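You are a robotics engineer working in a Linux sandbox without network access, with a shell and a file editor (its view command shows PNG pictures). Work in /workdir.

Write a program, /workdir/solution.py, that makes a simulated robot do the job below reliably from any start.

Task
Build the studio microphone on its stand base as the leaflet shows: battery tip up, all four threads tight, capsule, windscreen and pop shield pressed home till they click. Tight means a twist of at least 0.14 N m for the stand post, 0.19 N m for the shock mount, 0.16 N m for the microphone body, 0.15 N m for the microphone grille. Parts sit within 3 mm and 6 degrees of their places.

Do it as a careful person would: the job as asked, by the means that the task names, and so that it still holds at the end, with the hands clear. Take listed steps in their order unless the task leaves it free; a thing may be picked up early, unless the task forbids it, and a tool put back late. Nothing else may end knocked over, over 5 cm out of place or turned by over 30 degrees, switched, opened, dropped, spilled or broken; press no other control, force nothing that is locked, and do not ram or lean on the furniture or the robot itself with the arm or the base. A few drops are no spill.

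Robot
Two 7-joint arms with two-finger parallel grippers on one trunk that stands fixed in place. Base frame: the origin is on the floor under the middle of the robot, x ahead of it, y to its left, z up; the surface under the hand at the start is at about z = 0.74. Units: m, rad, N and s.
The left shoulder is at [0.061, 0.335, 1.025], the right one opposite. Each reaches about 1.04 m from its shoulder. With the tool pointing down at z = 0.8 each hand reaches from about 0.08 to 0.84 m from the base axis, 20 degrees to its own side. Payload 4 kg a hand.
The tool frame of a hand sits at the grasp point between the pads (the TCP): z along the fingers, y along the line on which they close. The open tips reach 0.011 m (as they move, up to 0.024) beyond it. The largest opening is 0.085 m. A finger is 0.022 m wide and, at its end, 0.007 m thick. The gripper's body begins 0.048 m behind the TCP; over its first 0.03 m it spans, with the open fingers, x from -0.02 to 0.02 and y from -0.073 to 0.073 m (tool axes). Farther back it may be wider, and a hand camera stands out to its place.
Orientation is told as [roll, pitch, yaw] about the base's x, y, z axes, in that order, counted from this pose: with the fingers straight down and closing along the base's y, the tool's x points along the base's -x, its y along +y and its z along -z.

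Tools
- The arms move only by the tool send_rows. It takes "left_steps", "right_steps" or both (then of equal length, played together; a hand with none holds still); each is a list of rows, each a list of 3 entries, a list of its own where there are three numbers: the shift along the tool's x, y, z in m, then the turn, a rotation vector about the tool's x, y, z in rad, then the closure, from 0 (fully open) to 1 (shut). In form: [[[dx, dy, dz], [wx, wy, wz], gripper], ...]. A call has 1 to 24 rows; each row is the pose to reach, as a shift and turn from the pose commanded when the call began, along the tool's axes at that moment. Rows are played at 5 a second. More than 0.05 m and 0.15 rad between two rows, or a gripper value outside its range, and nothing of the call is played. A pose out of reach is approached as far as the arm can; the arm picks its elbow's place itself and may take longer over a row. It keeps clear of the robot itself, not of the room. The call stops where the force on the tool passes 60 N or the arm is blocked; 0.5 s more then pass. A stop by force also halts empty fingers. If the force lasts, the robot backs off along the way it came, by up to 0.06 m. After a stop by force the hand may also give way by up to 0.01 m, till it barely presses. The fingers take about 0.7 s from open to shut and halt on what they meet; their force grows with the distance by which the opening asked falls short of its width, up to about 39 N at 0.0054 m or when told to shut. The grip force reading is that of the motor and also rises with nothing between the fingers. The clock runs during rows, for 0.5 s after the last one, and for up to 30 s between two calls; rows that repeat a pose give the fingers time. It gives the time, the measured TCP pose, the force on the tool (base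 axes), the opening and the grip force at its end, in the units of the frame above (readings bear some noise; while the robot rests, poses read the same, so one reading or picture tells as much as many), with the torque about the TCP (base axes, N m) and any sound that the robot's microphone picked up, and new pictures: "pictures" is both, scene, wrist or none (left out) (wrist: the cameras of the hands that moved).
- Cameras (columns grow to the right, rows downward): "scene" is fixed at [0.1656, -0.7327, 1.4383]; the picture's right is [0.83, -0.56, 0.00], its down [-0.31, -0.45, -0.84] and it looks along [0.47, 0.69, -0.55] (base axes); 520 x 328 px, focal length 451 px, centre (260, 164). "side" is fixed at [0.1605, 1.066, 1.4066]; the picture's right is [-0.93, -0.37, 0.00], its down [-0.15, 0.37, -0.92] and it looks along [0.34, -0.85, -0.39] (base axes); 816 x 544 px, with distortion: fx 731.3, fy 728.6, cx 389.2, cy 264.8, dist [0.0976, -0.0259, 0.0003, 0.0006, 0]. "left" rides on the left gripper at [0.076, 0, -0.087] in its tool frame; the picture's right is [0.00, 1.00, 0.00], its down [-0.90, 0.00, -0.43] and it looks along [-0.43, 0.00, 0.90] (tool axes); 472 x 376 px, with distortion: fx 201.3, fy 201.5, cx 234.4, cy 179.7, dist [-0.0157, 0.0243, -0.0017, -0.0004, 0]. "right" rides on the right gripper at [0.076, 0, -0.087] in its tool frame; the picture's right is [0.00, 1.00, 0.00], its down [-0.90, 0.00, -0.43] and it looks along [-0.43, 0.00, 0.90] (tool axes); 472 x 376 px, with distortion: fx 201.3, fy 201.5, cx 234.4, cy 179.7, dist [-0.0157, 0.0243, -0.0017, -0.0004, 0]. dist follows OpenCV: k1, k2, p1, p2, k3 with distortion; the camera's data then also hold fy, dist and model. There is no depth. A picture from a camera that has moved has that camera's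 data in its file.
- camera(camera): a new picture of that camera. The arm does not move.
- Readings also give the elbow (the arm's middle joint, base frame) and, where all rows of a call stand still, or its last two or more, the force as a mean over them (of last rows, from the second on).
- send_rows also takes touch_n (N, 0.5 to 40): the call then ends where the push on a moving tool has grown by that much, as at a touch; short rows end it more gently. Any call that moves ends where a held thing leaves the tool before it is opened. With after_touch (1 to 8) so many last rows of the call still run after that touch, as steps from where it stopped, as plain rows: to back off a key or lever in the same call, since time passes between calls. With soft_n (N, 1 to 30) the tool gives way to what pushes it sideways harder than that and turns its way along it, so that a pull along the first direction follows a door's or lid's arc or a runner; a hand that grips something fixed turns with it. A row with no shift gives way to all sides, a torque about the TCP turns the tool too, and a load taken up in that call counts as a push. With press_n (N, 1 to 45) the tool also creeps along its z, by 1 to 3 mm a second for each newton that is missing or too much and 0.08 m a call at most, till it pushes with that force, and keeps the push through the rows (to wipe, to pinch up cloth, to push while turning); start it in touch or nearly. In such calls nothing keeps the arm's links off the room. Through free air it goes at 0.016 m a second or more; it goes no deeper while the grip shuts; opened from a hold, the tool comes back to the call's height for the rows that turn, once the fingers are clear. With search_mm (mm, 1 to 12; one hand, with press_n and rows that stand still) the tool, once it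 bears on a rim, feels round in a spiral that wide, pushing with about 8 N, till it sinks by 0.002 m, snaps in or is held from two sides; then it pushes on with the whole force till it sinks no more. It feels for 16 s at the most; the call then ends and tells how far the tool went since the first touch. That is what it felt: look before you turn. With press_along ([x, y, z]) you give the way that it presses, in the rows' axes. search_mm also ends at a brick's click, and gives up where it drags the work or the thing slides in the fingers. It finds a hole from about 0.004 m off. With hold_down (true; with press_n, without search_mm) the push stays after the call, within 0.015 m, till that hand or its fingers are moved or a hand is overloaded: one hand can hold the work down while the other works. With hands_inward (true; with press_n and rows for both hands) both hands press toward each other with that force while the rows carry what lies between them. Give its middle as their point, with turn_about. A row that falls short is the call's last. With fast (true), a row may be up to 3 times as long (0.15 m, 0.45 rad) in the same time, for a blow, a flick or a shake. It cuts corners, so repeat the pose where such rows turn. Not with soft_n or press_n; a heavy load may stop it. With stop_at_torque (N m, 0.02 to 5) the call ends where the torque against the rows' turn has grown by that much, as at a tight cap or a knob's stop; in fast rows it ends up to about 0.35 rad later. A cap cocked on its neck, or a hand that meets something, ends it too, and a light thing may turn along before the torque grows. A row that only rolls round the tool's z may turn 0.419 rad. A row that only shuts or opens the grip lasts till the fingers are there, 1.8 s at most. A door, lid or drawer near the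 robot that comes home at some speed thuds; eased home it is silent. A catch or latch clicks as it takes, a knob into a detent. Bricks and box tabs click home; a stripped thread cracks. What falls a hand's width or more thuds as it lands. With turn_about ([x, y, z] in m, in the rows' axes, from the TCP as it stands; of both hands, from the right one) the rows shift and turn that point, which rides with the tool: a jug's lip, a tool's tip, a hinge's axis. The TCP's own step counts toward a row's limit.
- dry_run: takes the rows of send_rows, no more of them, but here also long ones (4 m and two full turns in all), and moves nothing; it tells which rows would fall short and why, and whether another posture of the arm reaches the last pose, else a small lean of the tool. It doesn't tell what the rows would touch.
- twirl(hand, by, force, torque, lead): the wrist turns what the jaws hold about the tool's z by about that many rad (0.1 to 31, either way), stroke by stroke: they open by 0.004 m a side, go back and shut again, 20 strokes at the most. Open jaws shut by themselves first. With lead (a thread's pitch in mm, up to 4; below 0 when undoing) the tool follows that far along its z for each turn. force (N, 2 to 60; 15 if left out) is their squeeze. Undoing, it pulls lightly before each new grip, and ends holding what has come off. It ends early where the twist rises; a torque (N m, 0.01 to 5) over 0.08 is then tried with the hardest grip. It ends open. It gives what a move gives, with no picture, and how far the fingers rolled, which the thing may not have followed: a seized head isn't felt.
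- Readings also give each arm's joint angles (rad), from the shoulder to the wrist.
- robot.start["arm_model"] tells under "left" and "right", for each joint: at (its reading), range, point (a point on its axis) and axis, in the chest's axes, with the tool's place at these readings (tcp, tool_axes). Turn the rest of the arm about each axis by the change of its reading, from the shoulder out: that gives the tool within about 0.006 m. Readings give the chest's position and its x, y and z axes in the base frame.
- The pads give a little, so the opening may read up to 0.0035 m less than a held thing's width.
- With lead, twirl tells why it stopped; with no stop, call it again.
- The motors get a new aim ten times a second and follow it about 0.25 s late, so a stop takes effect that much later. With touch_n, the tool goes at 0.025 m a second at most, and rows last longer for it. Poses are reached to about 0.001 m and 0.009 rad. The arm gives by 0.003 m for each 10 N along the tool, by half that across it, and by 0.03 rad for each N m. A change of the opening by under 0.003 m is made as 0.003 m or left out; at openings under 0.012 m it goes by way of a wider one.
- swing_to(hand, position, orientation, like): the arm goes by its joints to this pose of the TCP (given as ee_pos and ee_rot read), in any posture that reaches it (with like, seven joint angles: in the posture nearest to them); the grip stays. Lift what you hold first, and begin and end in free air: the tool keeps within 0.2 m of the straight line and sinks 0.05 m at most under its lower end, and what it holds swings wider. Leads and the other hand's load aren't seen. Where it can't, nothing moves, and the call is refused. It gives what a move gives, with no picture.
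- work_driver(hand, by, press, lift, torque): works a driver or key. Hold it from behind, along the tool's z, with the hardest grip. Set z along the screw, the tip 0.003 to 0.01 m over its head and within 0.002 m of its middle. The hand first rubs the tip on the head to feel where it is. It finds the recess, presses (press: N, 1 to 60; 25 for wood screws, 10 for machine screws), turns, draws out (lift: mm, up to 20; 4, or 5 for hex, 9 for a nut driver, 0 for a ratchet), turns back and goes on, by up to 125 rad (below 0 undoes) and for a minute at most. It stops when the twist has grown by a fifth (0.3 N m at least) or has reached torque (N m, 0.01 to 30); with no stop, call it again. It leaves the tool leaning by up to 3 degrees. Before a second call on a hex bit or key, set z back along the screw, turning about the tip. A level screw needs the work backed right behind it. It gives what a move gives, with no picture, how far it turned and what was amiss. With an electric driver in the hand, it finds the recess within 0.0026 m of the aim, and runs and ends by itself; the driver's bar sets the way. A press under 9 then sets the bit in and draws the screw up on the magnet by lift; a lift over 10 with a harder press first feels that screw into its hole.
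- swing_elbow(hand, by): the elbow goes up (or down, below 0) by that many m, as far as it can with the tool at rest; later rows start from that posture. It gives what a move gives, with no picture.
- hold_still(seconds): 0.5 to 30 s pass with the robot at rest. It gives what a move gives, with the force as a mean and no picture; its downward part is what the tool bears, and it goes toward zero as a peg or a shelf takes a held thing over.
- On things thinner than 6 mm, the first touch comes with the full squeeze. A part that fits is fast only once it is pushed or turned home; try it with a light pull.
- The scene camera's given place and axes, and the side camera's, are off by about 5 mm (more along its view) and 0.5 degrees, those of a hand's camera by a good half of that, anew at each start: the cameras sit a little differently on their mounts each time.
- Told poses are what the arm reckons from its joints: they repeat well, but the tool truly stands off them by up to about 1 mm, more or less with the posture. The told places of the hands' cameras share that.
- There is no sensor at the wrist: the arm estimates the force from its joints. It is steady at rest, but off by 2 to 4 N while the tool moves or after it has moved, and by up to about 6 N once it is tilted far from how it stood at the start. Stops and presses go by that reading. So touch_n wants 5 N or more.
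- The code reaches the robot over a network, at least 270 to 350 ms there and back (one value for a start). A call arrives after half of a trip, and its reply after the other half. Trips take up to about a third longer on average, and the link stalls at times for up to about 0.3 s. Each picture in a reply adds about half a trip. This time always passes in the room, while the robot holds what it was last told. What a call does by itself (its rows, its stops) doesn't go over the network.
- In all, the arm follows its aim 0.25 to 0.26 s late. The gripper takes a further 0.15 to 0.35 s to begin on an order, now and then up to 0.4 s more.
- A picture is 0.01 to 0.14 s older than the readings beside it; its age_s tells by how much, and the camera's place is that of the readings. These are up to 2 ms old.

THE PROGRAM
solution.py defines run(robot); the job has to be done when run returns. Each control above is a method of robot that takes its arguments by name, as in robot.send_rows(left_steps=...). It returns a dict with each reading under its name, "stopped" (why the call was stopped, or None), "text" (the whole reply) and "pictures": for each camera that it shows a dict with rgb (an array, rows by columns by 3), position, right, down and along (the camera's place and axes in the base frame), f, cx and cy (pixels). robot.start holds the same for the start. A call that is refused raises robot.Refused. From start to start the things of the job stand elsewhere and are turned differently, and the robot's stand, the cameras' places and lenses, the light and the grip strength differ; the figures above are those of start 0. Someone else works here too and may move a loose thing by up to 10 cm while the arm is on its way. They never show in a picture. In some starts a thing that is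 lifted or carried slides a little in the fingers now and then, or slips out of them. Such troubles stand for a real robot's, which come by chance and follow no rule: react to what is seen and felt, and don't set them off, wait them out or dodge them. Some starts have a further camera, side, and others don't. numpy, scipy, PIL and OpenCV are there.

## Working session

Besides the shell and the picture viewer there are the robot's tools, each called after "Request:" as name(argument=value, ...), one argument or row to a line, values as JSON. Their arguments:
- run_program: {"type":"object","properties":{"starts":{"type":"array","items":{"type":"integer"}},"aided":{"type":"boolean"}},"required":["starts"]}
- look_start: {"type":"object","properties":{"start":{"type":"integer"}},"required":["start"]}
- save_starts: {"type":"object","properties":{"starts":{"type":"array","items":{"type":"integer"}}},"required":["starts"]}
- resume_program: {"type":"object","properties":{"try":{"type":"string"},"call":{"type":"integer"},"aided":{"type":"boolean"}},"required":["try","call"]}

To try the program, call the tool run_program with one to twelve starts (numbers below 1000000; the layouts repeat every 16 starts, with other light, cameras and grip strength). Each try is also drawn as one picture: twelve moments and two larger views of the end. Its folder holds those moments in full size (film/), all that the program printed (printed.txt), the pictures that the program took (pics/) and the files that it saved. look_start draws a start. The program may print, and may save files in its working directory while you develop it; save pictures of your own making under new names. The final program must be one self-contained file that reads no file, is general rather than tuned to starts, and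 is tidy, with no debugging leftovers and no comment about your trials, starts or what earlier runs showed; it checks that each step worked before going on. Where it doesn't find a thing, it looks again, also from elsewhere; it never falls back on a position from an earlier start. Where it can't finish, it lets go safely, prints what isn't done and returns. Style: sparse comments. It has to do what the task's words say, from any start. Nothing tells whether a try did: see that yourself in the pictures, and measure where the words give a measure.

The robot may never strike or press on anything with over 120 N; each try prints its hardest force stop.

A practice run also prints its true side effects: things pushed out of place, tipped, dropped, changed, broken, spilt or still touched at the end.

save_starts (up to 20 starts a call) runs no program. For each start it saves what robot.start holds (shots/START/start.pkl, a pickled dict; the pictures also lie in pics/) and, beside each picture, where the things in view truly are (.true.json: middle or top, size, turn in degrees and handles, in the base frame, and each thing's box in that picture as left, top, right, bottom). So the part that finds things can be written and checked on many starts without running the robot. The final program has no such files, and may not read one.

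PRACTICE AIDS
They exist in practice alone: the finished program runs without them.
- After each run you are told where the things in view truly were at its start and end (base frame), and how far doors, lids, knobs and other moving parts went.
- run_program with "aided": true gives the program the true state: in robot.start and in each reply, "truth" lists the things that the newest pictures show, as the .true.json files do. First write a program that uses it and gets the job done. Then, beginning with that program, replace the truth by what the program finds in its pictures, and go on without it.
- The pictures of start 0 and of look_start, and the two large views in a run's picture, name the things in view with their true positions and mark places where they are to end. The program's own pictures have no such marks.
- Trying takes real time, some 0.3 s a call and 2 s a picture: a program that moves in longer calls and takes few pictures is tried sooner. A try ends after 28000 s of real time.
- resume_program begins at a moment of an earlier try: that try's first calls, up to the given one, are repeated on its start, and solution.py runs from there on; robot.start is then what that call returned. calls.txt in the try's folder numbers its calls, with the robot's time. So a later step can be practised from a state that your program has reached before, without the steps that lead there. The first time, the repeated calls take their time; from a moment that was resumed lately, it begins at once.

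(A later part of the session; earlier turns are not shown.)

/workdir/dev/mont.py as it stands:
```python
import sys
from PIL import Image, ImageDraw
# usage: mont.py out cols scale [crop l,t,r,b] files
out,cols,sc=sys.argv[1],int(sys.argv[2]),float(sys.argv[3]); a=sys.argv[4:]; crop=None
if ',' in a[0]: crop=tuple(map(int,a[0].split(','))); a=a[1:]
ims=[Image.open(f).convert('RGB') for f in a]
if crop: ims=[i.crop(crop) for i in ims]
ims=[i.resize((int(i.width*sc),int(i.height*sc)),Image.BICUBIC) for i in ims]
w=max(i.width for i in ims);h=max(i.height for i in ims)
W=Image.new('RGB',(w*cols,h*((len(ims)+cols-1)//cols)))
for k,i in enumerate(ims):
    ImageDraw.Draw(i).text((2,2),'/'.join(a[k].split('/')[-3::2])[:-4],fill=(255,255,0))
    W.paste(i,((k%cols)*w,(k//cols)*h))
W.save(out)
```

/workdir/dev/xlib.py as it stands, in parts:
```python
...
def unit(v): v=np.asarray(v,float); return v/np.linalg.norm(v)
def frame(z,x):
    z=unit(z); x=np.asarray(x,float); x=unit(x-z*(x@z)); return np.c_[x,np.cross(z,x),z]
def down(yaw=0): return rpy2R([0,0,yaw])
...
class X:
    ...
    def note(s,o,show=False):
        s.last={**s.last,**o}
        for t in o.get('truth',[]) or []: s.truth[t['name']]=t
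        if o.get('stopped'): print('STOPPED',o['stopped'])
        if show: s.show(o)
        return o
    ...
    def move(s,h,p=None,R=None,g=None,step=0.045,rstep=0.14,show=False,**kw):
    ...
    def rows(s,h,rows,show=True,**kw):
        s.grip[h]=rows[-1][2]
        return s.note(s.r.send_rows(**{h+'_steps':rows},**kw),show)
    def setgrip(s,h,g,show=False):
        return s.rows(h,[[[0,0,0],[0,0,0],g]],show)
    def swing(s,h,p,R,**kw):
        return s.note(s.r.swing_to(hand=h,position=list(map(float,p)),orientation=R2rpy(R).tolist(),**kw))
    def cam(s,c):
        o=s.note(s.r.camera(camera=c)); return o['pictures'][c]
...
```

View /tmp/a.png

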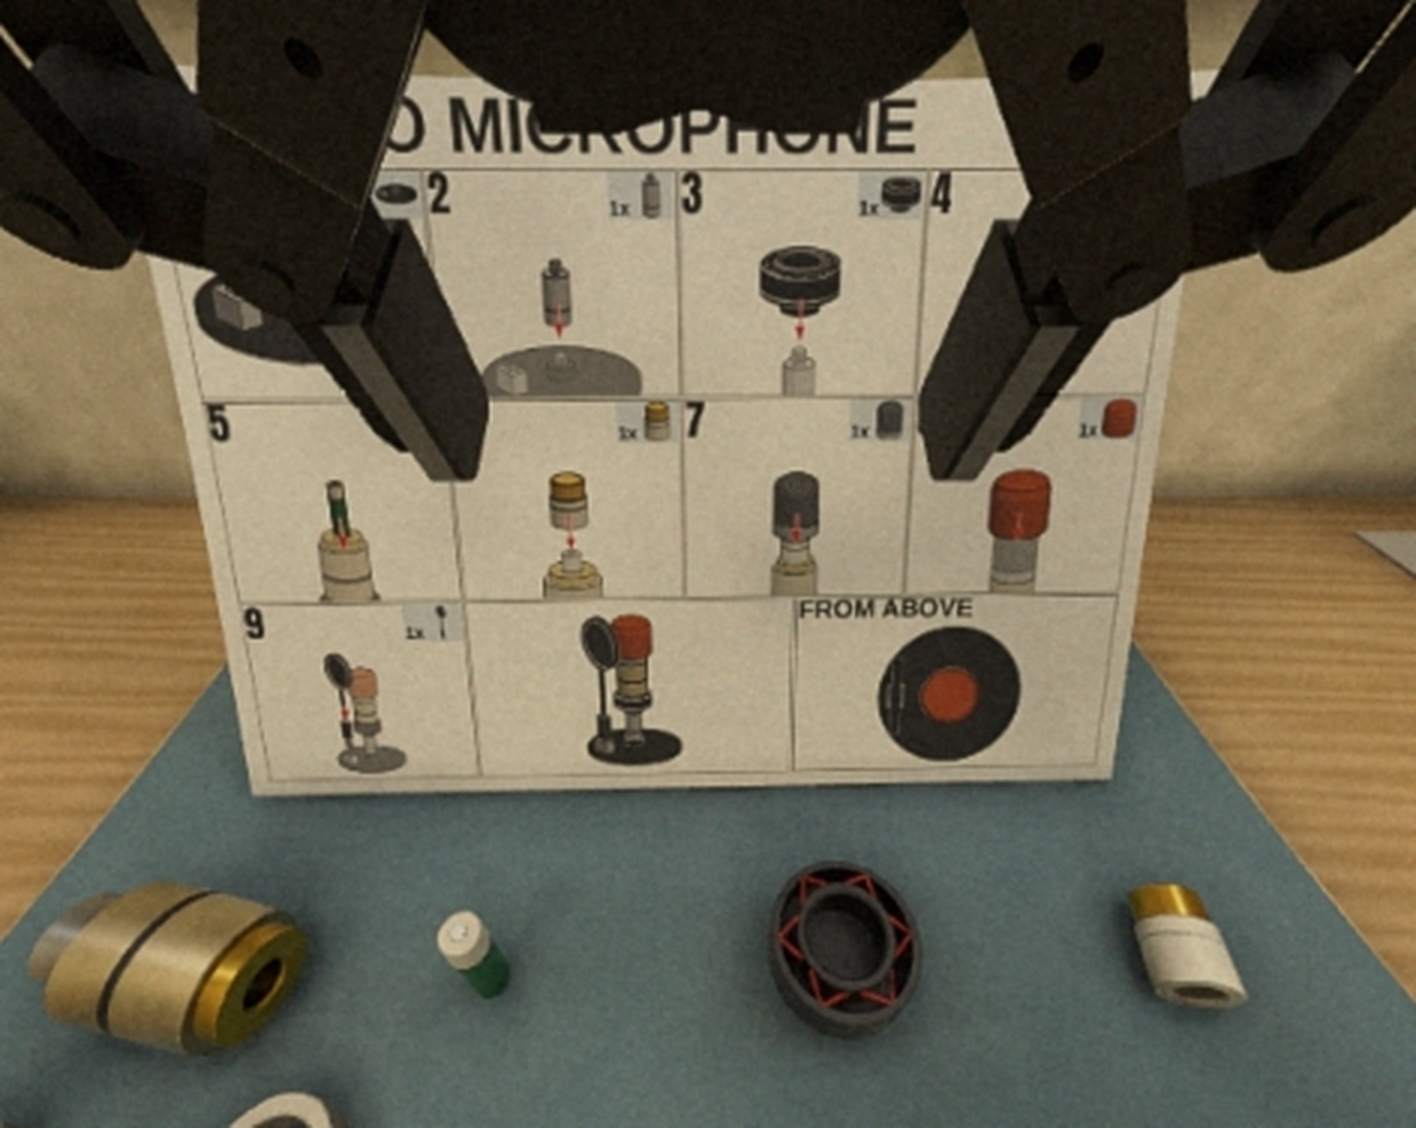

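View /tmp/b.png

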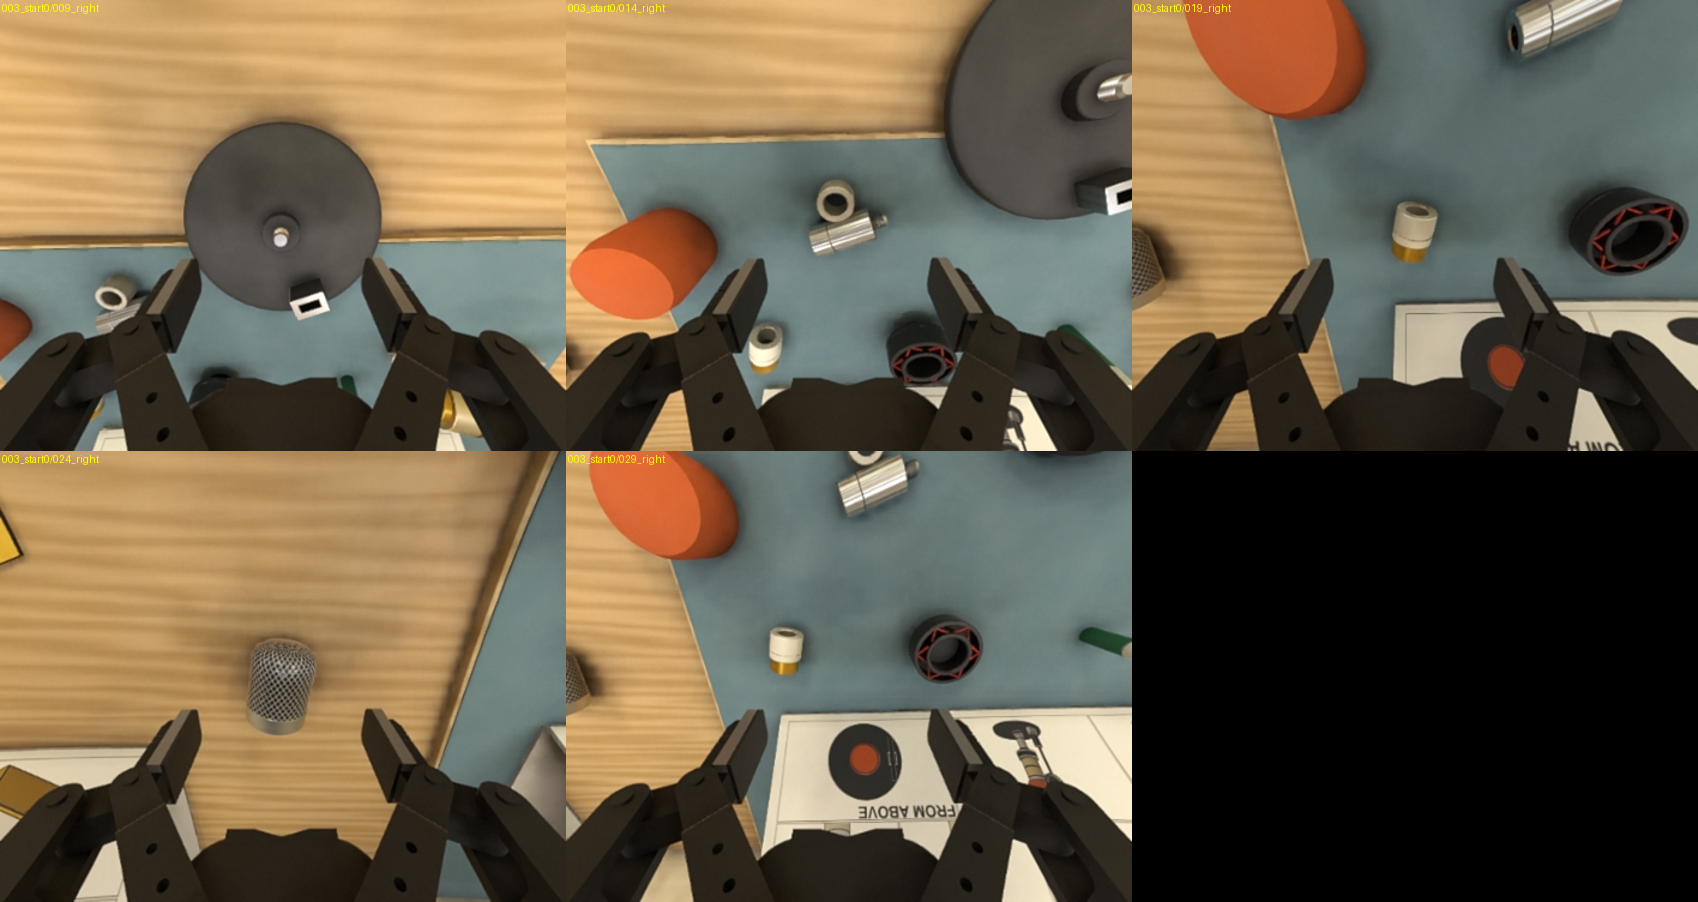

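```bash
cd /workdir
cat >> dev/xlib.py <<'EOF'
    def tr(s,*names):
        s.cam('side') if 'side' in s.r.start.get('pictures',{'side':1}) else s.cam('scene')
        for n in names:
            t=s.truth.get(n); print('   TRUE',n,t and {k:v for k,v in t.items() if k not in('name','size','box')})
    def say(s,h,tag=''):
        o=s.last
        extra=[l for l in o['text'].split('\n') if not l.startswith(('left_','right_','chest','time_s')) and 'joints allow' not in l]
        print(tag,'t',o['time_s'],o[h+'_ee_pos'],o[h+'_ee_rot'],'F',o[h+'_ft_force'],'T',o[h+'_ft_torque'],'gap',o[h+'_finger_gap'],o[h+'_finger_force'],'q',o[h+'_joint angles'],extra)
def G(w): return float(np.clip(1-w/0.085,0,1))
Z=[0,0,0]
EOF
cat > solution.py <<'EOF'
import sys; sys.path.insert(0,'/workdir/dev')
from xlib import *
def run(robot):
    x=X(robot); T=x.truth; h='right'
    # gap against closure
    for g in (0.1,0.3,0.5,0.7,0.8,0.9,1.0,0.5):
        x.setgrip(h,g); print(g,x.last[h+'_finger_gap'],x.last[h+'_finger_force'])
    c=np.array(T['stand base']['centre'])
    x.move(h,c+[0,0,0.12],down(0),g=G(0.05)); x.say(h)
    x.move(h,[c[0]-0.001,c[1],0.789],touch_n=8); x.say(h,'down')
    x.setgrip(h,1); x.say(h,'grip'); x.cam(h)
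    x.move(h,[c[0],c[1],0.83]); x.note(robot.hold_still(seconds=1)); x.say(h,'lifted'); x.tr('stand base')
    x.move(h,[0.45,0,0.83]); x.say(h)
    x.move(h,[0.45,0,0.76],touch_n=8); x.say(h,'set')
    x.setgrip(h,G(0.05)); x.say(h,'open')
    x.move(h,[0.45,0,0.83]); x.note(robot.hold_still(seconds=1)); x.say(h,'empty'); x.tr('stand base'); x.cam(h)
EOF
```

```text
(no output)
```

Request:
run_program(
  starts=[0],
  aided=true,
)

```text
start 0: the program ran to its end; ended at 38 s after 22 calls; force stops 0; side effects: none; picture: runs/004_start0/film.png
truly, at the start (base frame, m): stand base middle [0.546, 0.045, 0.766], turned 112.0 degrees; microphone battery middle [0.737, 0.115, 0.777], turned -111.0 degrees; stand post middle [0.628, -0.08, 0.763], turned -160.0 degrees; shock mount middle [0.741, -0.021, 0.769], turned -29.0 degrees; microphone body middle [0.74, 0.228, 0.774], turned -103.0 degrees; microphone capsule middle [0.745, -0.155, 0.765], turned 79.0 degrees; microphone grille middle [0.776, -0.377, 0.762], turned 82.0 degrees; foam windscreen middle [0.643, -0.208, 0.779], turned -98.0 degrees; pop shield middle [0.687, 0.265, 0.861], turned -89.0 degrees
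truly, at the end (base frame, m): stand base middle [0.452, 0.0, 0.758], turned 111.0 degrees; microphone battery middle [0.737, 0.115, 0.777], turned -111.0 degrees; stand post middle [0.628, -0.08, 0.763], turned -160.0 degrees; shock mount middle [0.741, -0.021, 0.769], turned -29.0 degrees; microphone body middle [0.74, 0.228, 0.774], turned -103.0 degrees; microphone capsule middle [0.745, -0.155, 0.765], turned 79.0 degrees; microphone grille middle [0.776, -0.377, 0.762], turned 82.0 degrees; foam windscreen middle [0.643, -0.208, 0.779], turned -98.0 degrees; pop shield middle [0.686, 0.265, 0.861], turned -89.0 degrees; tuner box middle [0.483, -0.378, 0.749], turned -3.0 degrees; microphone board middle [0.829, 0.04, 0.754], turned -89.0 degrees; plectrum tin middle [0.378, -0.38, 0.748], turned -84.0 degrees; album middle [0.598, -0.405, 0.748], turned -95.0 degrees
0.1 0.0764 0.1
0.3 0.0592 0.1
0.5 0.0424 0.0
0.7 0.0252 0.0
0.8 0.0172 0.0
0.9 0.0088 0.0
1.0 0.0 31.5
0.5 0.0428 0.1
 t 14.7 [0.5459, 0.0445, 0.8867] [0.0, 0.0, 0.0] F [1.0, -1.3, 1.2] T [0.28, 0.37, -0.01] gap 0.0496 0.0 q [0.632, 0.857, -0.052, 1.056, 0.044, 1.23, 2.463] []
down t 19.4 [0.5448, 0.0453, 0.7886] [-0.002, 0.0, 0.002] F [0.9, 0.4, -0.1] T [-0.12, 0.16, -0.04] gap 0.0496 0.0 q [0.637, 0.969, -0.044, 1.157, 0.044, 1.018, 2.459] []
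grip t 21.7 [0.5451, 0.0447, 0.7899] [0.002, -0.002, 0.002] F [0.6, 0.4, 2.6] T [-0.31, 0.2, 0.09] gap 0.026 38.4 q [0.635, 0.965, -0.044, 1.162, 0.044, 1.014, 2.461] []
lifted t 25.0 [0.5457, 0.0447, 0.8263] [-0.002, 0.005, 0.002] F [1.6, -0.9, -15.2] T [0.03, 0.22, -0.01] gap 0.026 38.7 q [0.63, 0.923, -0.056, 1.122, 0.049, 1.101, 2.457] []
   TRUE stand base {'centre': [0.547, 0.045, 0.802], 'yaw': 112.0, 'tilt': 8, 'foot_top_z': [0.772, 0.832]}
 t 27.7 [0.4498, 0.0006, 0.8304] [-0.002, 0.003, 0.002] F [1.9, -1.2, -17.6] T [0.03, 0.44, -0.09] gap 0.026 38.8 q [0.667, 0.709, -0.054, 1.571, 0.045, 0.866, 2.405] []
STOPPED stopped in row 2 (right hand): the force on the tool changed by as much as was asked; the commanded pose now lies on the row's line, as far along as the tool got
set t 30.9 [0.4511, 0.0003, 0.7823] [0.0, 0.0, 0.002] F [1.1, -1.0, -12.6] T [0.0, 0.42, -0.1] gap 0.026 39.3 q [0.674, 0.787, -0.04, 1.604, 0.042, 0.75, 2.409] ["stopped in row 2 (right hand): the force on the tool changed by as much as was asked; the commanded pose now lies on the row's line, as far along as the tool got"]
open t 33.3 [0.4503, 0.0007, 0.7815] [0.0, 0.002, 0.002] F [1.0, -1.0, 0.7] T [0.03, 0.26, -0.18] gap 0.0504 0.1 q [0.674, 0.791, -0.042, 1.604, 0.044, 0.749, 2.407] []
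empty t 36.4 [0.4503, -0.0001, 0.8299] [0.0, 0.002, 0.002] F [0.8, -0.4, 0.3] T [0.03, 0.2, 0.1] gap 0.0504 0.1 q [0.663, 0.71, -0.058, 1.574, 0.049, 0.86, 2.403] []
   TRUE stand base {'centre': [0.452, 0.0, 0.758], 'yaw': 111.0, 'tilt': 0, 'foot_top_z': [0.74, 0.776]}
```

```bash
cd /workdir; cat > dev/vlib.py <<'EOF'
import numpy as np, cv2, json, glob
from PIL import Image
def load(f):
    p=json.load(open(f[:-4]+'.json')); p['rgb']=np.array(Image.open(f).convert('RGB')); return p
def proj(p,P):
    P=np.asarray(P,float); d=P-np.array(p['position'])
    z=d@np.array(p['along']); x=d@np.array(p['right'])/z; y=d@np.array(p['down'])/z
    k1,k2,p1,p2,k3=p.get('dist',[0]*5); r2=x*x+y*y; k=1+k1*r2+k2*r2*r2+k3*r2**3
    xd=x*k+2*p1*x*y+p2*(r2+2*x*x); yd=y*k+p1*(r2+2*y*y)+2*p2*x*y
    return np.stack([p['f']*xd+p['cx'],p.get('fy',p['f'])*yd+p['cy']],-1)
def ortho(p,z,x0,x1,y0,y1,res):
    X,Y=np.meshgrid(np.arange(x1,x0,-res),np.arange(y1,y0,-res),indexing='ij')
    uv=proj(p,np.stack([X,Y,np.full_like(X,z)],-1)).astype(np.float32)-0.5
    return cv2.remap(p['rgb'],uv[...,0],uv[...,1],cv2.INTER_CUBIC)
def truth(s):
    th={}
    for f in glob.glob(f'/workdir/shots/{s}/pics/*.true.json'):
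        for t in json.load(open(f))['things']: th[t['name']]=t
    return th
EOF
python3 - <<'EOF'
import sys; sys.path.insert(0,'dev')
from vlib import *
ims=[]
for s in (3,12):
    row=[]
    for c in('scene','side'):
        im=ortho(load(f'shots/{s}/pics/000_{c}.png'),0.76,0.25,0.95,-0.5,0.45,0.0012)
        row.append(im)
    ims.append(np.hstack(row))
Image.fromarray(np.vstack(ims)).save('/tmp/a.png')
EOF
```

```text
(no output)
```

View /tmp/a.png

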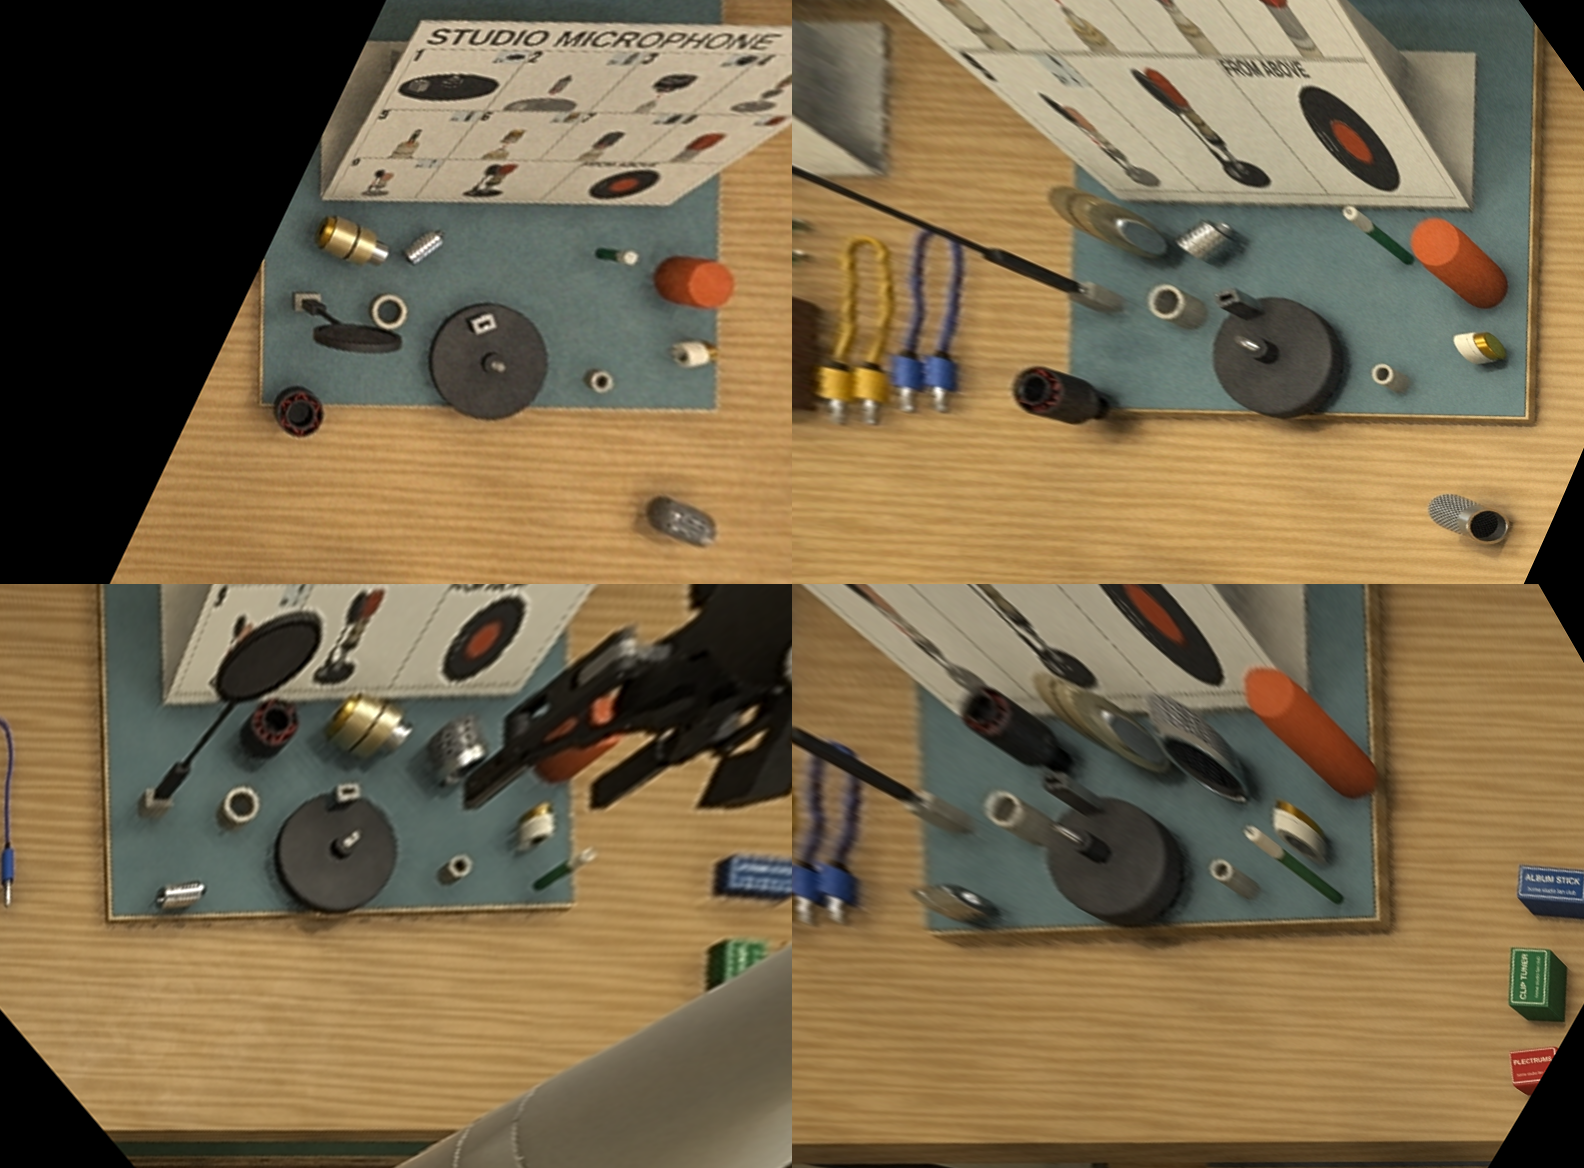

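```bash
cd /workdir; cat >> dev/xlib.py <<'EOF'
def tilted(u,a,cam=1):
    """hand leaning toward horizontal direction u by a; camera on the leaning side if cam=1"""
    u=unit(u); z=-np.cos(a)*np.array([0,0,1.])-np.sin(a)*u
    return frame(z,cam*(u*np.cos(a)-np.array([0,0,1.])*np.sin(a)))
def hd(deg): return np.array([np.cos(np.radians(deg)),np.sin(np.radians(deg)),0])
D=np.radians
EOF
python3 - <<'EOF'
import sys; sys.path.insert(0,'dev')
from vlib import *
row=[]
for c in('scene','side'):
    row.append(ortho(load(f'shots/10/pics/000_{c}.png'),0.765,0.35,0.75,-0.4,0.35,0.0009))
Image.fromarray(np.hstack(row)).save('/tmp/a.png')
EOF
```

```text
(no output)
```

View /tmp/a.png

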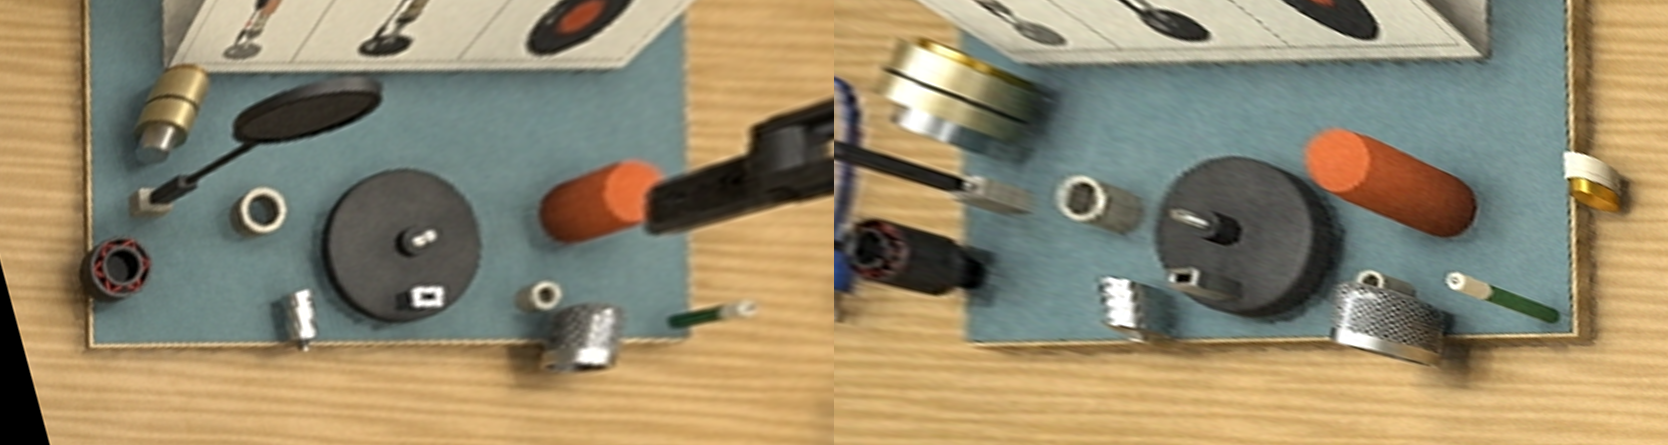

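```bash
cd /workdir; cat >> dev/xlib.py <<'EOF'
UP=np.array([0,0,1.])
def standup(x,h,c,u,L,s,r,surf,dest,a=30,gap=None,lean=180):
    """c centre, u top direction, s grip height from the bottom"""
    c=np.array(c); R=tilted(u,D(a)); gp=c+u*(s-L/2)
    depth=min(0.02,(surf+0.002+0.0235*np.cos(D(a))+0.011*np.sin(D(a))-gp[2])/np.cos(D(a))); depth=max(depth,0.006)
    p=gp-R[:,2]*depth
    x.move(h,p+[0,0,0.15],R,g=G(gap or 2*r+0.02)); x.move(h,p+[0,0,0.03],R); x.move(h,p,R,touch_n=10); x.say(h,'at')
    x.setgrip(h,1); x.say(h,'grip'); x.cam(h)
    x.move(h,p+[0,0,0.1],R)
    R2=tilted(hd(lean),D(90-a),-1)
    return depth,R2
def putup(x,h,depth,R2,s,r,dest):
    q=np.array([dest[0],dest[1],0.74+s])-R2[:,2]*depth
    x.swing(h,q+[0,0,0.1],R2); x.say(h,'swung')
    x.move(h,q+[0,0,0.008],R2); x.move(h,q-[0,0,0.004],R2,touch_n=5); x.say(h,'touch'); print('   expected z',q[2]); x.cam('side')
    x.setgrip(h,G(2*r+0.02)); x.move(h,q+[0,0,0.1]-R2[:,2]*0.0,R2); x.say(h,'up')
def topgrip(x,h,xy,z,r,yaw=0):
    x.move(h,[xy[0],xy[1],z+0.08],down(yaw+D(90)),g=G(2*r+0.02)); x.move(h,[xy[0],xy[1],z],touch_n=10)
    x.setgrip(h,1); x.say(h,'g1'); x.setgrip(h,G(2*r+0.012)); x.move(h,[xy[0],xy[1],z],down(yaw)); x.setgrip(h,1); x.say(h,'g2')
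EOF
cat > solution.py <<'EOF'
import sys; sys.path.insert(0,'/workdir/dev')
from xlib import *
def run(robot):
    x=X(robot); T=x.truth; h='right'
    x.move('left',[0.3,0.45,1.15])
    d,R2=standup(x,h,T['stand post']['centre'],hd(-173),0.052,0.025,0.011,0.752,None)
    x.move(h,[0.38,0,0.92])
    putup(x,h,d,R2,0.025,0.011,(0.38,-0.05)) 
    x.tr('stand post')
    x.swing(h,[0.38,-0.05,0.9],down(0)); x.say(h); x.cam(h)
    topgrip(x,h,(0.38,-0.05),0.74+0.04,0.011); x.tr('stand post'); x.cam(h)
    x.move(h,[0.38,-0.05,0.85]); b=T['stand base']['centre']
    x.move(h,[b[0],b[1],0.85]); x.move(h,[b[0],b[1],0.788+0.04+0.004]); x.say(h); x.tr('stand post')
    x.move(h,[b[0],b[1],0.788+0.02],touch_n=6); x.say(h,'touch'); x.tr('stand post')
    x.rows(h,[[Z,Z,1]]*5,False,press_n=8,search_mm=4); x.say(h,'search'); x.tr('stand post')
    for i in range(3):
        x.note(robot.twirl(hand=h,by=6.28,force=15,torque=0.3,lead=2)); x.say(h,'twirl'); x.tr('stand post','stand base')
EOF
```

```text
(no output)
```

Request:
run_program(
  starts=[10],
  aided=true,
)

```text
start 10: the program ran to its end; ended at 194 s after 39 calls; force stops 0; side effects: none; picture: runs/005_start10/film.png
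truly, at the start (base frame, m): stand base middle [0.535, -0.015, 0.77], turned -89.0 degrees; microphone battery middle [0.47, -0.278, 0.777], turned 0.0 degrees; stand post middle [0.464, 0.078, 0.763], turned -83.0 degrees; shock mount middle [0.507, 0.253, 0.769], turned -22.0 degrees; microphone body middle [0.645, 0.207, 0.774], turned -24.0 degrees; microphone capsule middle [0.592, -0.317, 0.753], turned -86.0 degrees; microphone grille middle [0.451, -0.169, 0.773], turned -179.0 degrees; foam windscreen middle [0.57, -0.18, 0.779], turned -172.0 degrees; pop shield middle [0.569, 0.213, 0.861], turned -89.0 degrees
truly, at the end (base frame, m): stand base middle [0.535, -0.015, 0.77], turned -89.0 degrees; microphone battery middle [0.47, -0.278, 0.777], turned 0.0 degrees; stand post middle [0.535, -0.015, 0.804], turned 170.0 degrees; shock mount middle [0.507, 0.253, 0.769], turned -22.0 degrees; microphone body middle [0.645, 0.207, 0.774], turned -24.0 degrees; microphone capsule middle [0.592, -0.317, 0.753], turned -86.0 degrees; microphone grille middle [0.451, -0.169, 0.773], turned -179.0 degrees; foam windscreen middle [0.57, -0.18, 0.779], turned -172.0 degrees; pop shield middle [0.569, 0.213, 0.861], turned -89.0 degrees; microphone board middle [0.712, -0.012, 0.754], turned -89.0 degrees; leaflet middle [0.796, -0.01, 0.885], turned -89.0 degrees; blue plug middle [0.504, 0.397, 0.747], turned -90.0 degrees; blue patch lead middle [0.624, 0.417, 0.743]; yellow plug middle [0.489, 0.481, 0.747], turned -90.0 degrees
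and post {'centre': [0.535, -0.016, 0.818], 'yaw': 169.0, 'tilt': 0, 'foot_top_z': [0.792, 0.844]}
STOPPED stopped in row 1 (right hand): the force on the tool changed by as much as was asked; the commanded pose now lies on the row's line, as far along as the tool got
touch t 60.6 [0.5352, -0.0153, 0.8228] [-0.007, -0.003, 0.0] F [-1.5, -1.4, 2.1] T [0.12, -0.16, -0.15] gap 0.0216 38.8 q [0.183, 1.002, -0.85, 1.319, -2.372, -1.159, -1.105] ["stopped in row 1 (right hand): the force on the tool changed by as much as was asked; the commanded pose now lies on the row's line, as far along as the tool got"]
   TRUE stand post {'centre': [0.535, -0.015, 0.809], 'yaw': 169.0, 'tilt': 0, 'foot_top_z': [0.783, 0.835]}
search t 78.5 [0.5349, -0.0153, 0.8226] [-0.004, -0.016, -0.038] F [-2.4, -2.6, 8.0] T [0.19, -0.44, -0.16] gap 0.0216 38.9 q [0.19, 0.988, -0.829, 1.335, -2.379, -1.134, -1.147] ['the right tool went since the first touch: [-0.0003, 0.0, -0.0002]']
   TRUE stand post {'centre': [0.535, -0.015, 0.809], 'yaw': 166.0, 'tilt': 0, 'foot_top_z': [0.783, 0.835]}
twirl t 110.5 [0.5346, -0.0151, 0.8212] [-0.019, -0.009, -0.033] F [-1.0, -1.3, 0.4] T [0.14, -0.24, -0.43] gap 0.0328 0.0 q [0.232, 0.969, -0.747, 1.319, -2.449, -1.122, -1.098] ['fingers rolled: 6.283', 'strokes: 4']
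   TRUE stand post {'centre': [0.535, -0.015, 0.807], 'yaw': 166.0, 'tilt': 0, 'foot_top_z': [0.781, 0.833]}
   TRUE stand base {'centre': [0.535, -0.015, 0.77], 'yaw': -89.0, 'tilt': 0, 'foot_top_z': [0.752, 0.788]}
twirl t 143.4 [0.5349, -0.015, 0.8204] [-0.025, -0.007, -0.033] F [-1.6, -1.1, 1.0] T [0.1, -0.33, -0.19] gap 0.0328 0.0 q [0.248, 0.962, -0.714, 1.312, -2.477, -1.119, -1.08] ['fingers rolled: 6.283', 'strokes: 4']
   TRUE stand post {'centre': [0.535, -0.015, 0.806], 'yaw': 166.0, 'tilt': 0, 'foot_top_z': [0.78, 0.832]}
   TRUE stand base {'centre': [0.535, -0.015, 0.77], 'yaw': -89.0, 'tilt': 0, 'foot_top_z': [0.752, 0.788]}
STOPPED the twist at the wrist rose to the torque asked for
twirl t 193.6 [0.5347, -0.0144, 0.8193] [0.002, 0.021, 2.002] F [1.0, -0.6, 0.2] T [0.01, -0.01, -0.21] gap 0.0336 0.0 q [0.117, 1.121, -1.098, 1.311, -2.138, -1.299, 0.766] ['fingers rolled: 5.655', 'strokes: 6', 'stopped: the twist at the wrist rose to the torque asked for']
   TRUE stand post {'centre': [0.535, -0.015, 0.804], 'yaw': 170.0, 'tilt': 0, 'foot_top_z': [0.778, 0.83]}
   TRUE stand base {'centre': [0.535, -0.015, 0.77], 'yaw': -89.0, 'tilt': 0, 'foot_top_z': [0.752, 0.788]}
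```

```bash
cd /workdir; cat $(ls -d runs/* | tail -1)/printed.txt | cut -c1-700
```

```text
at t 9.8 [0.4551, 0.077, 0.7794] [0.0, -0.525, 0.122] F [-0.9, -2.3, 2.5] T [0.07, 0.01, 0.0] gap 0.0423 0.1 q [0.817, 0.826, -0.3, 1.815, 1.381, 0.621, 1.063] []
grip t 11.9 [0.4552, 0.077, 0.7799] [0.0, -0.525, 0.122] F [-0.6, -2.2, 2.1] T [0.12, 0.05, 0.0] gap 0.0216 38.8 q [0.815, 0.824, -0.3, 1.817, 1.381, 0.621, 1.063] []
swung t 26.3 [0.3627, -0.05, 0.8746] [-0.005, 1.049, 3.136] F [0.1, -2.4, 1.0] T [-0.09, 0.19, 0.16] gap 0.0216 39.1 q [1.257, 0.737, -0.253, 2.402, -1.463, -1.215, 0.04] []
STOPPED stopped in row 1 (right hand): the force on the tool changed by as much as was asked; the commanded pose now lies on the row's line, as far along as the tool got
touch t 29.3 [0.3636, -0.0502, 0.7749] [-0.002, 1.049, -3.14] F [-1.0, -2.0, 1.5] T [-0.22, -0.03, 0.11] gap 0.0216 38.8 q [1.281, 1.077, -0.204, 2.356, -1.3, -1.288, -0.253] ["stopped in row 1 (right hand): the force on the tool changed by as much as was asked; the commanded pose now lies on the row's line, as far along as the tool got"]
   expected z 0.7747292740578363
up t 33.1 [0.3626, -0.0494, 0.8747] [0.0, 1.04, 3.138] F [0.1, -2.1, 0.4] T [-0.17, -0.16, 0.14] gap 0.0417 0.1 q [1.264, 0.724, -0.237, 2.396, -1.471, -1.192, 0.059] []
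   TRUE stand post {'centre': [0.381, -0.05, 0.766], 'yaw': 169.0, 'tilt': 0, 'foot_top_z': [0.74, 0.792]}
 t 38.4 [0.3805, -0.0498, 0.9004] [-0.003, 0.002, 0.002] F [-0.4, -2.2, 1.3] T [0.25, -0.15, -0.19] gap 0.0417 0.1 q [0.11, 0.637, -0.941, 1.775, -2.552, -1.044, -1.269] []
g1 t 47.7 [0.38, -0.05, 0.7801] [0.002, -0.007, 1.571] F [1.2, -1.0, 1.0] T [-0.01, 0.19, -0.02] gap 0.0216 38.6 q [0.052, 1.023, -1.117, 1.901, -2.023, -1.014, -0.124] []
g2 t 53.9 [0.3799, -0.0498, 0.7801] [-0.007, -0.004, 0.0] F [-0.2, -2.4, 2.1] T [0.1, -0.01, -0.18] gap 0.0216 38.3 q [0.206, 0.843, -0.805, 1.901, -2.274, -0.794, -1.501] []
   TRUE stand post {'centre': [0.38, -0.05, 0.766], 'yaw': 169.0, 'tilt': 0, 'foot_top_z': [0.74, 0.792]}
 t 58.6 [0.5343, -0.015, 0.8322] [-0.007, -0.003, 0.0] F [-1.1, -2.0, -0.9] T [0.22, -0.18, -0.27] gap 0.0216 39.0 q [0.182, 0.988, -0.857, 1.314, -2.379, -1.175, -1.101] []
   TRUE stand post {'centre': [0.535, -0.016, 0.818], 'yaw': 169.0, 'tilt': 0, 'foot_top_z': [0.792, 0.844]}
STOPPED stopped in row 1 (right hand): the force on the tool changed by as much as was asked; the commanded pose now lies on the row's line, as far along as the tool got
touch t 60.6 [0.5352, -0.0153, 0.8228] [-0.007, -0.003, 0.0] F [-1.5, -1.4, 2.1] T [0.12, -0.16, -0.15] gap 0.0216 38.8 q [0.183, 1.002, -0.85, 1.319, -2.372, -1.159, -1.105] ["stopped in row 1 (right hand): the force on the tool changed by as much as was asked; the commanded pose now lies on the row's line, as far along as the tool got"]
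   TRUE stand post {'centre': [0.535, -0.015, 0.809], 'yaw': 169.0, 'tilt': 0, 'foot_top_z': [0.783, 0.835]}
search t 78.5 [0.5349, -0.0153, 0.8226] [-0.004, -0.016, -0.038] F [-2.4, -2.6, 8.0] T [0.19, -0.44, -0.16] gap 0.0216 38.9 q [0.19, 0.988, -0.829, 1.335, -2.379, -1.134, -1.147] ['the right tool went since the first touch: [-0.0003, 0.0, -0.0002]']
   TRUE stand post {'centre': [0.535, -0.015, 0.809], 'yaw': 166.0, 'tilt': 0, 'foot_top_z': [0.783, 0.835]}
twirl t 110.5 [0.5346, -0.0151, 0.8212] [-0.019, -0.009, -0.033] F [-1.0, -1.3, 0.4] T [0.14, -0.24, -0.43] gap 0.0328 0.0 q [0.232, 0.969, -0.747, 1.319, -2.449, -1.122, -1.098] ['fingers rolled: 6.283', 'strokes: 4']
   TRUE stand post {'centre': [0.535, -0.015, 0.807], 'yaw': 166.0, 'tilt': 0, 'foot_top_z': [0.781, 0.833]}
   TRUE stand base {'centre': [0.535, -0.015, 0.77], 'yaw': -89.0, 'tilt': 0, 'foot_top_z': [0.752, 0.788]}
twirl t 143.4 [0.5349, -0.015, 0.8204] [-0.025, -0.007, -0.033] F [-1.6, -1.1, 1.0] T [0.1, -0.33, -0.19] gap 0.0328 0.0 q [0.248, 0.962, -0.714, 1.312, -2.477, -1.119, -1.08] ['fingers rolled: 6.283', 'strokes: 4']
   TRUE stand post {'centre': [0.535, -0.015, 0.806], 'yaw': 166.0, 'tilt': 0, 'foot_top_z': [0.78, 0.832]}
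   TRUE stand base {'centre': [0.535, -0.015, 0.77], 'yaw': -89.0, 'tilt': 0, 'foot_top_z': [0.752, 0.788]}
STOPPED the twist at the wrist rose to the torque asked for
twirl t 193.6 [0.5347, -0.0144, 0.8193] [0.002, 0.021, 2.002] F [1.0, -0.6, 0.2] T [0.01, -0.01, -0.21] gap 0.0336 0.0 q [0.117, 1.121, -1.098, 1.311, -2.138, -1.299, 0.766] ['fingers rolled: 5.655', 'strokes: 6', 'stopped: the twist at the wrist rose to the torque asked for']
   TRUE stand post {'centre': [0.535, -0.015, 0.804], 'yaw': 170.0, 'tilt': 0, 'foot_top_z': [0.778, 0.83]}
   TRUE stand base {'centre': [0.535, -0.015, 0.77], 'yaw': -89.0, 'tilt': 0, 'foot_top_z': [0.752, 0.788]}
```

View /workdir/runs/005_start10/film.png

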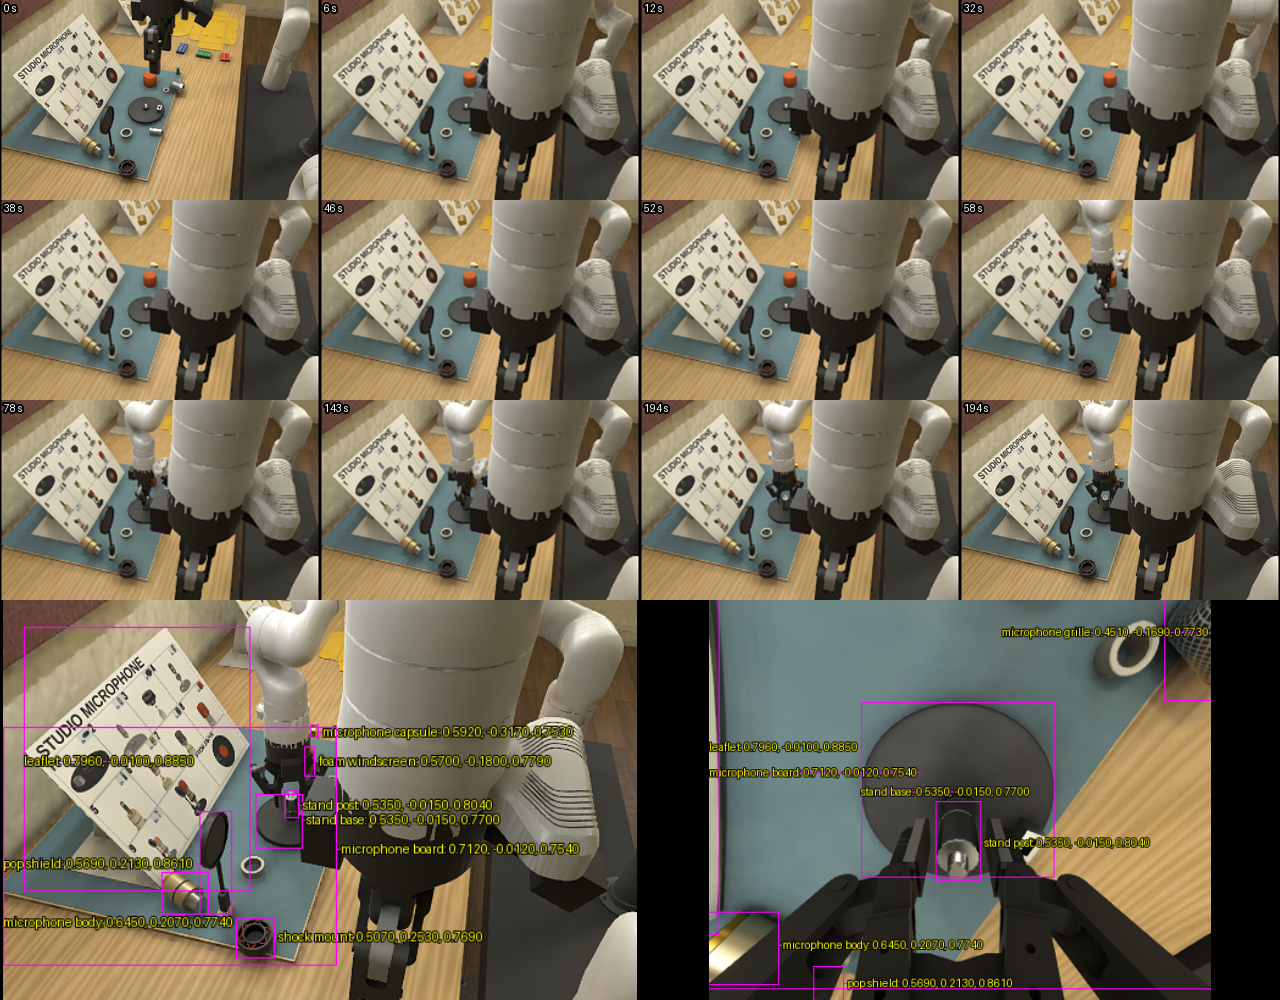

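```bash
cd /workdir; ls runs/005_start10/pics | grep png | tr '\n' ' '; f=$(ls runs/005_start10/pics/*side.png | sed -n 2p); python3 dev/mont.py /tmp/a.png 1 2 $f; tail -3 runs/005_start10/calls.txt
```

```text
000_left.png 000_right.png 000_scene.png 000_side.png 008_right.png 015_side.png 019_side.png 022_right.png 031_side.png 032_right.png 037_side.png 039_side.png 042_side.png 045_side.png 048_side.png 051_side.png 37 143.7 s camera
38 193.6 s twirl
39 193.9 s camera
```

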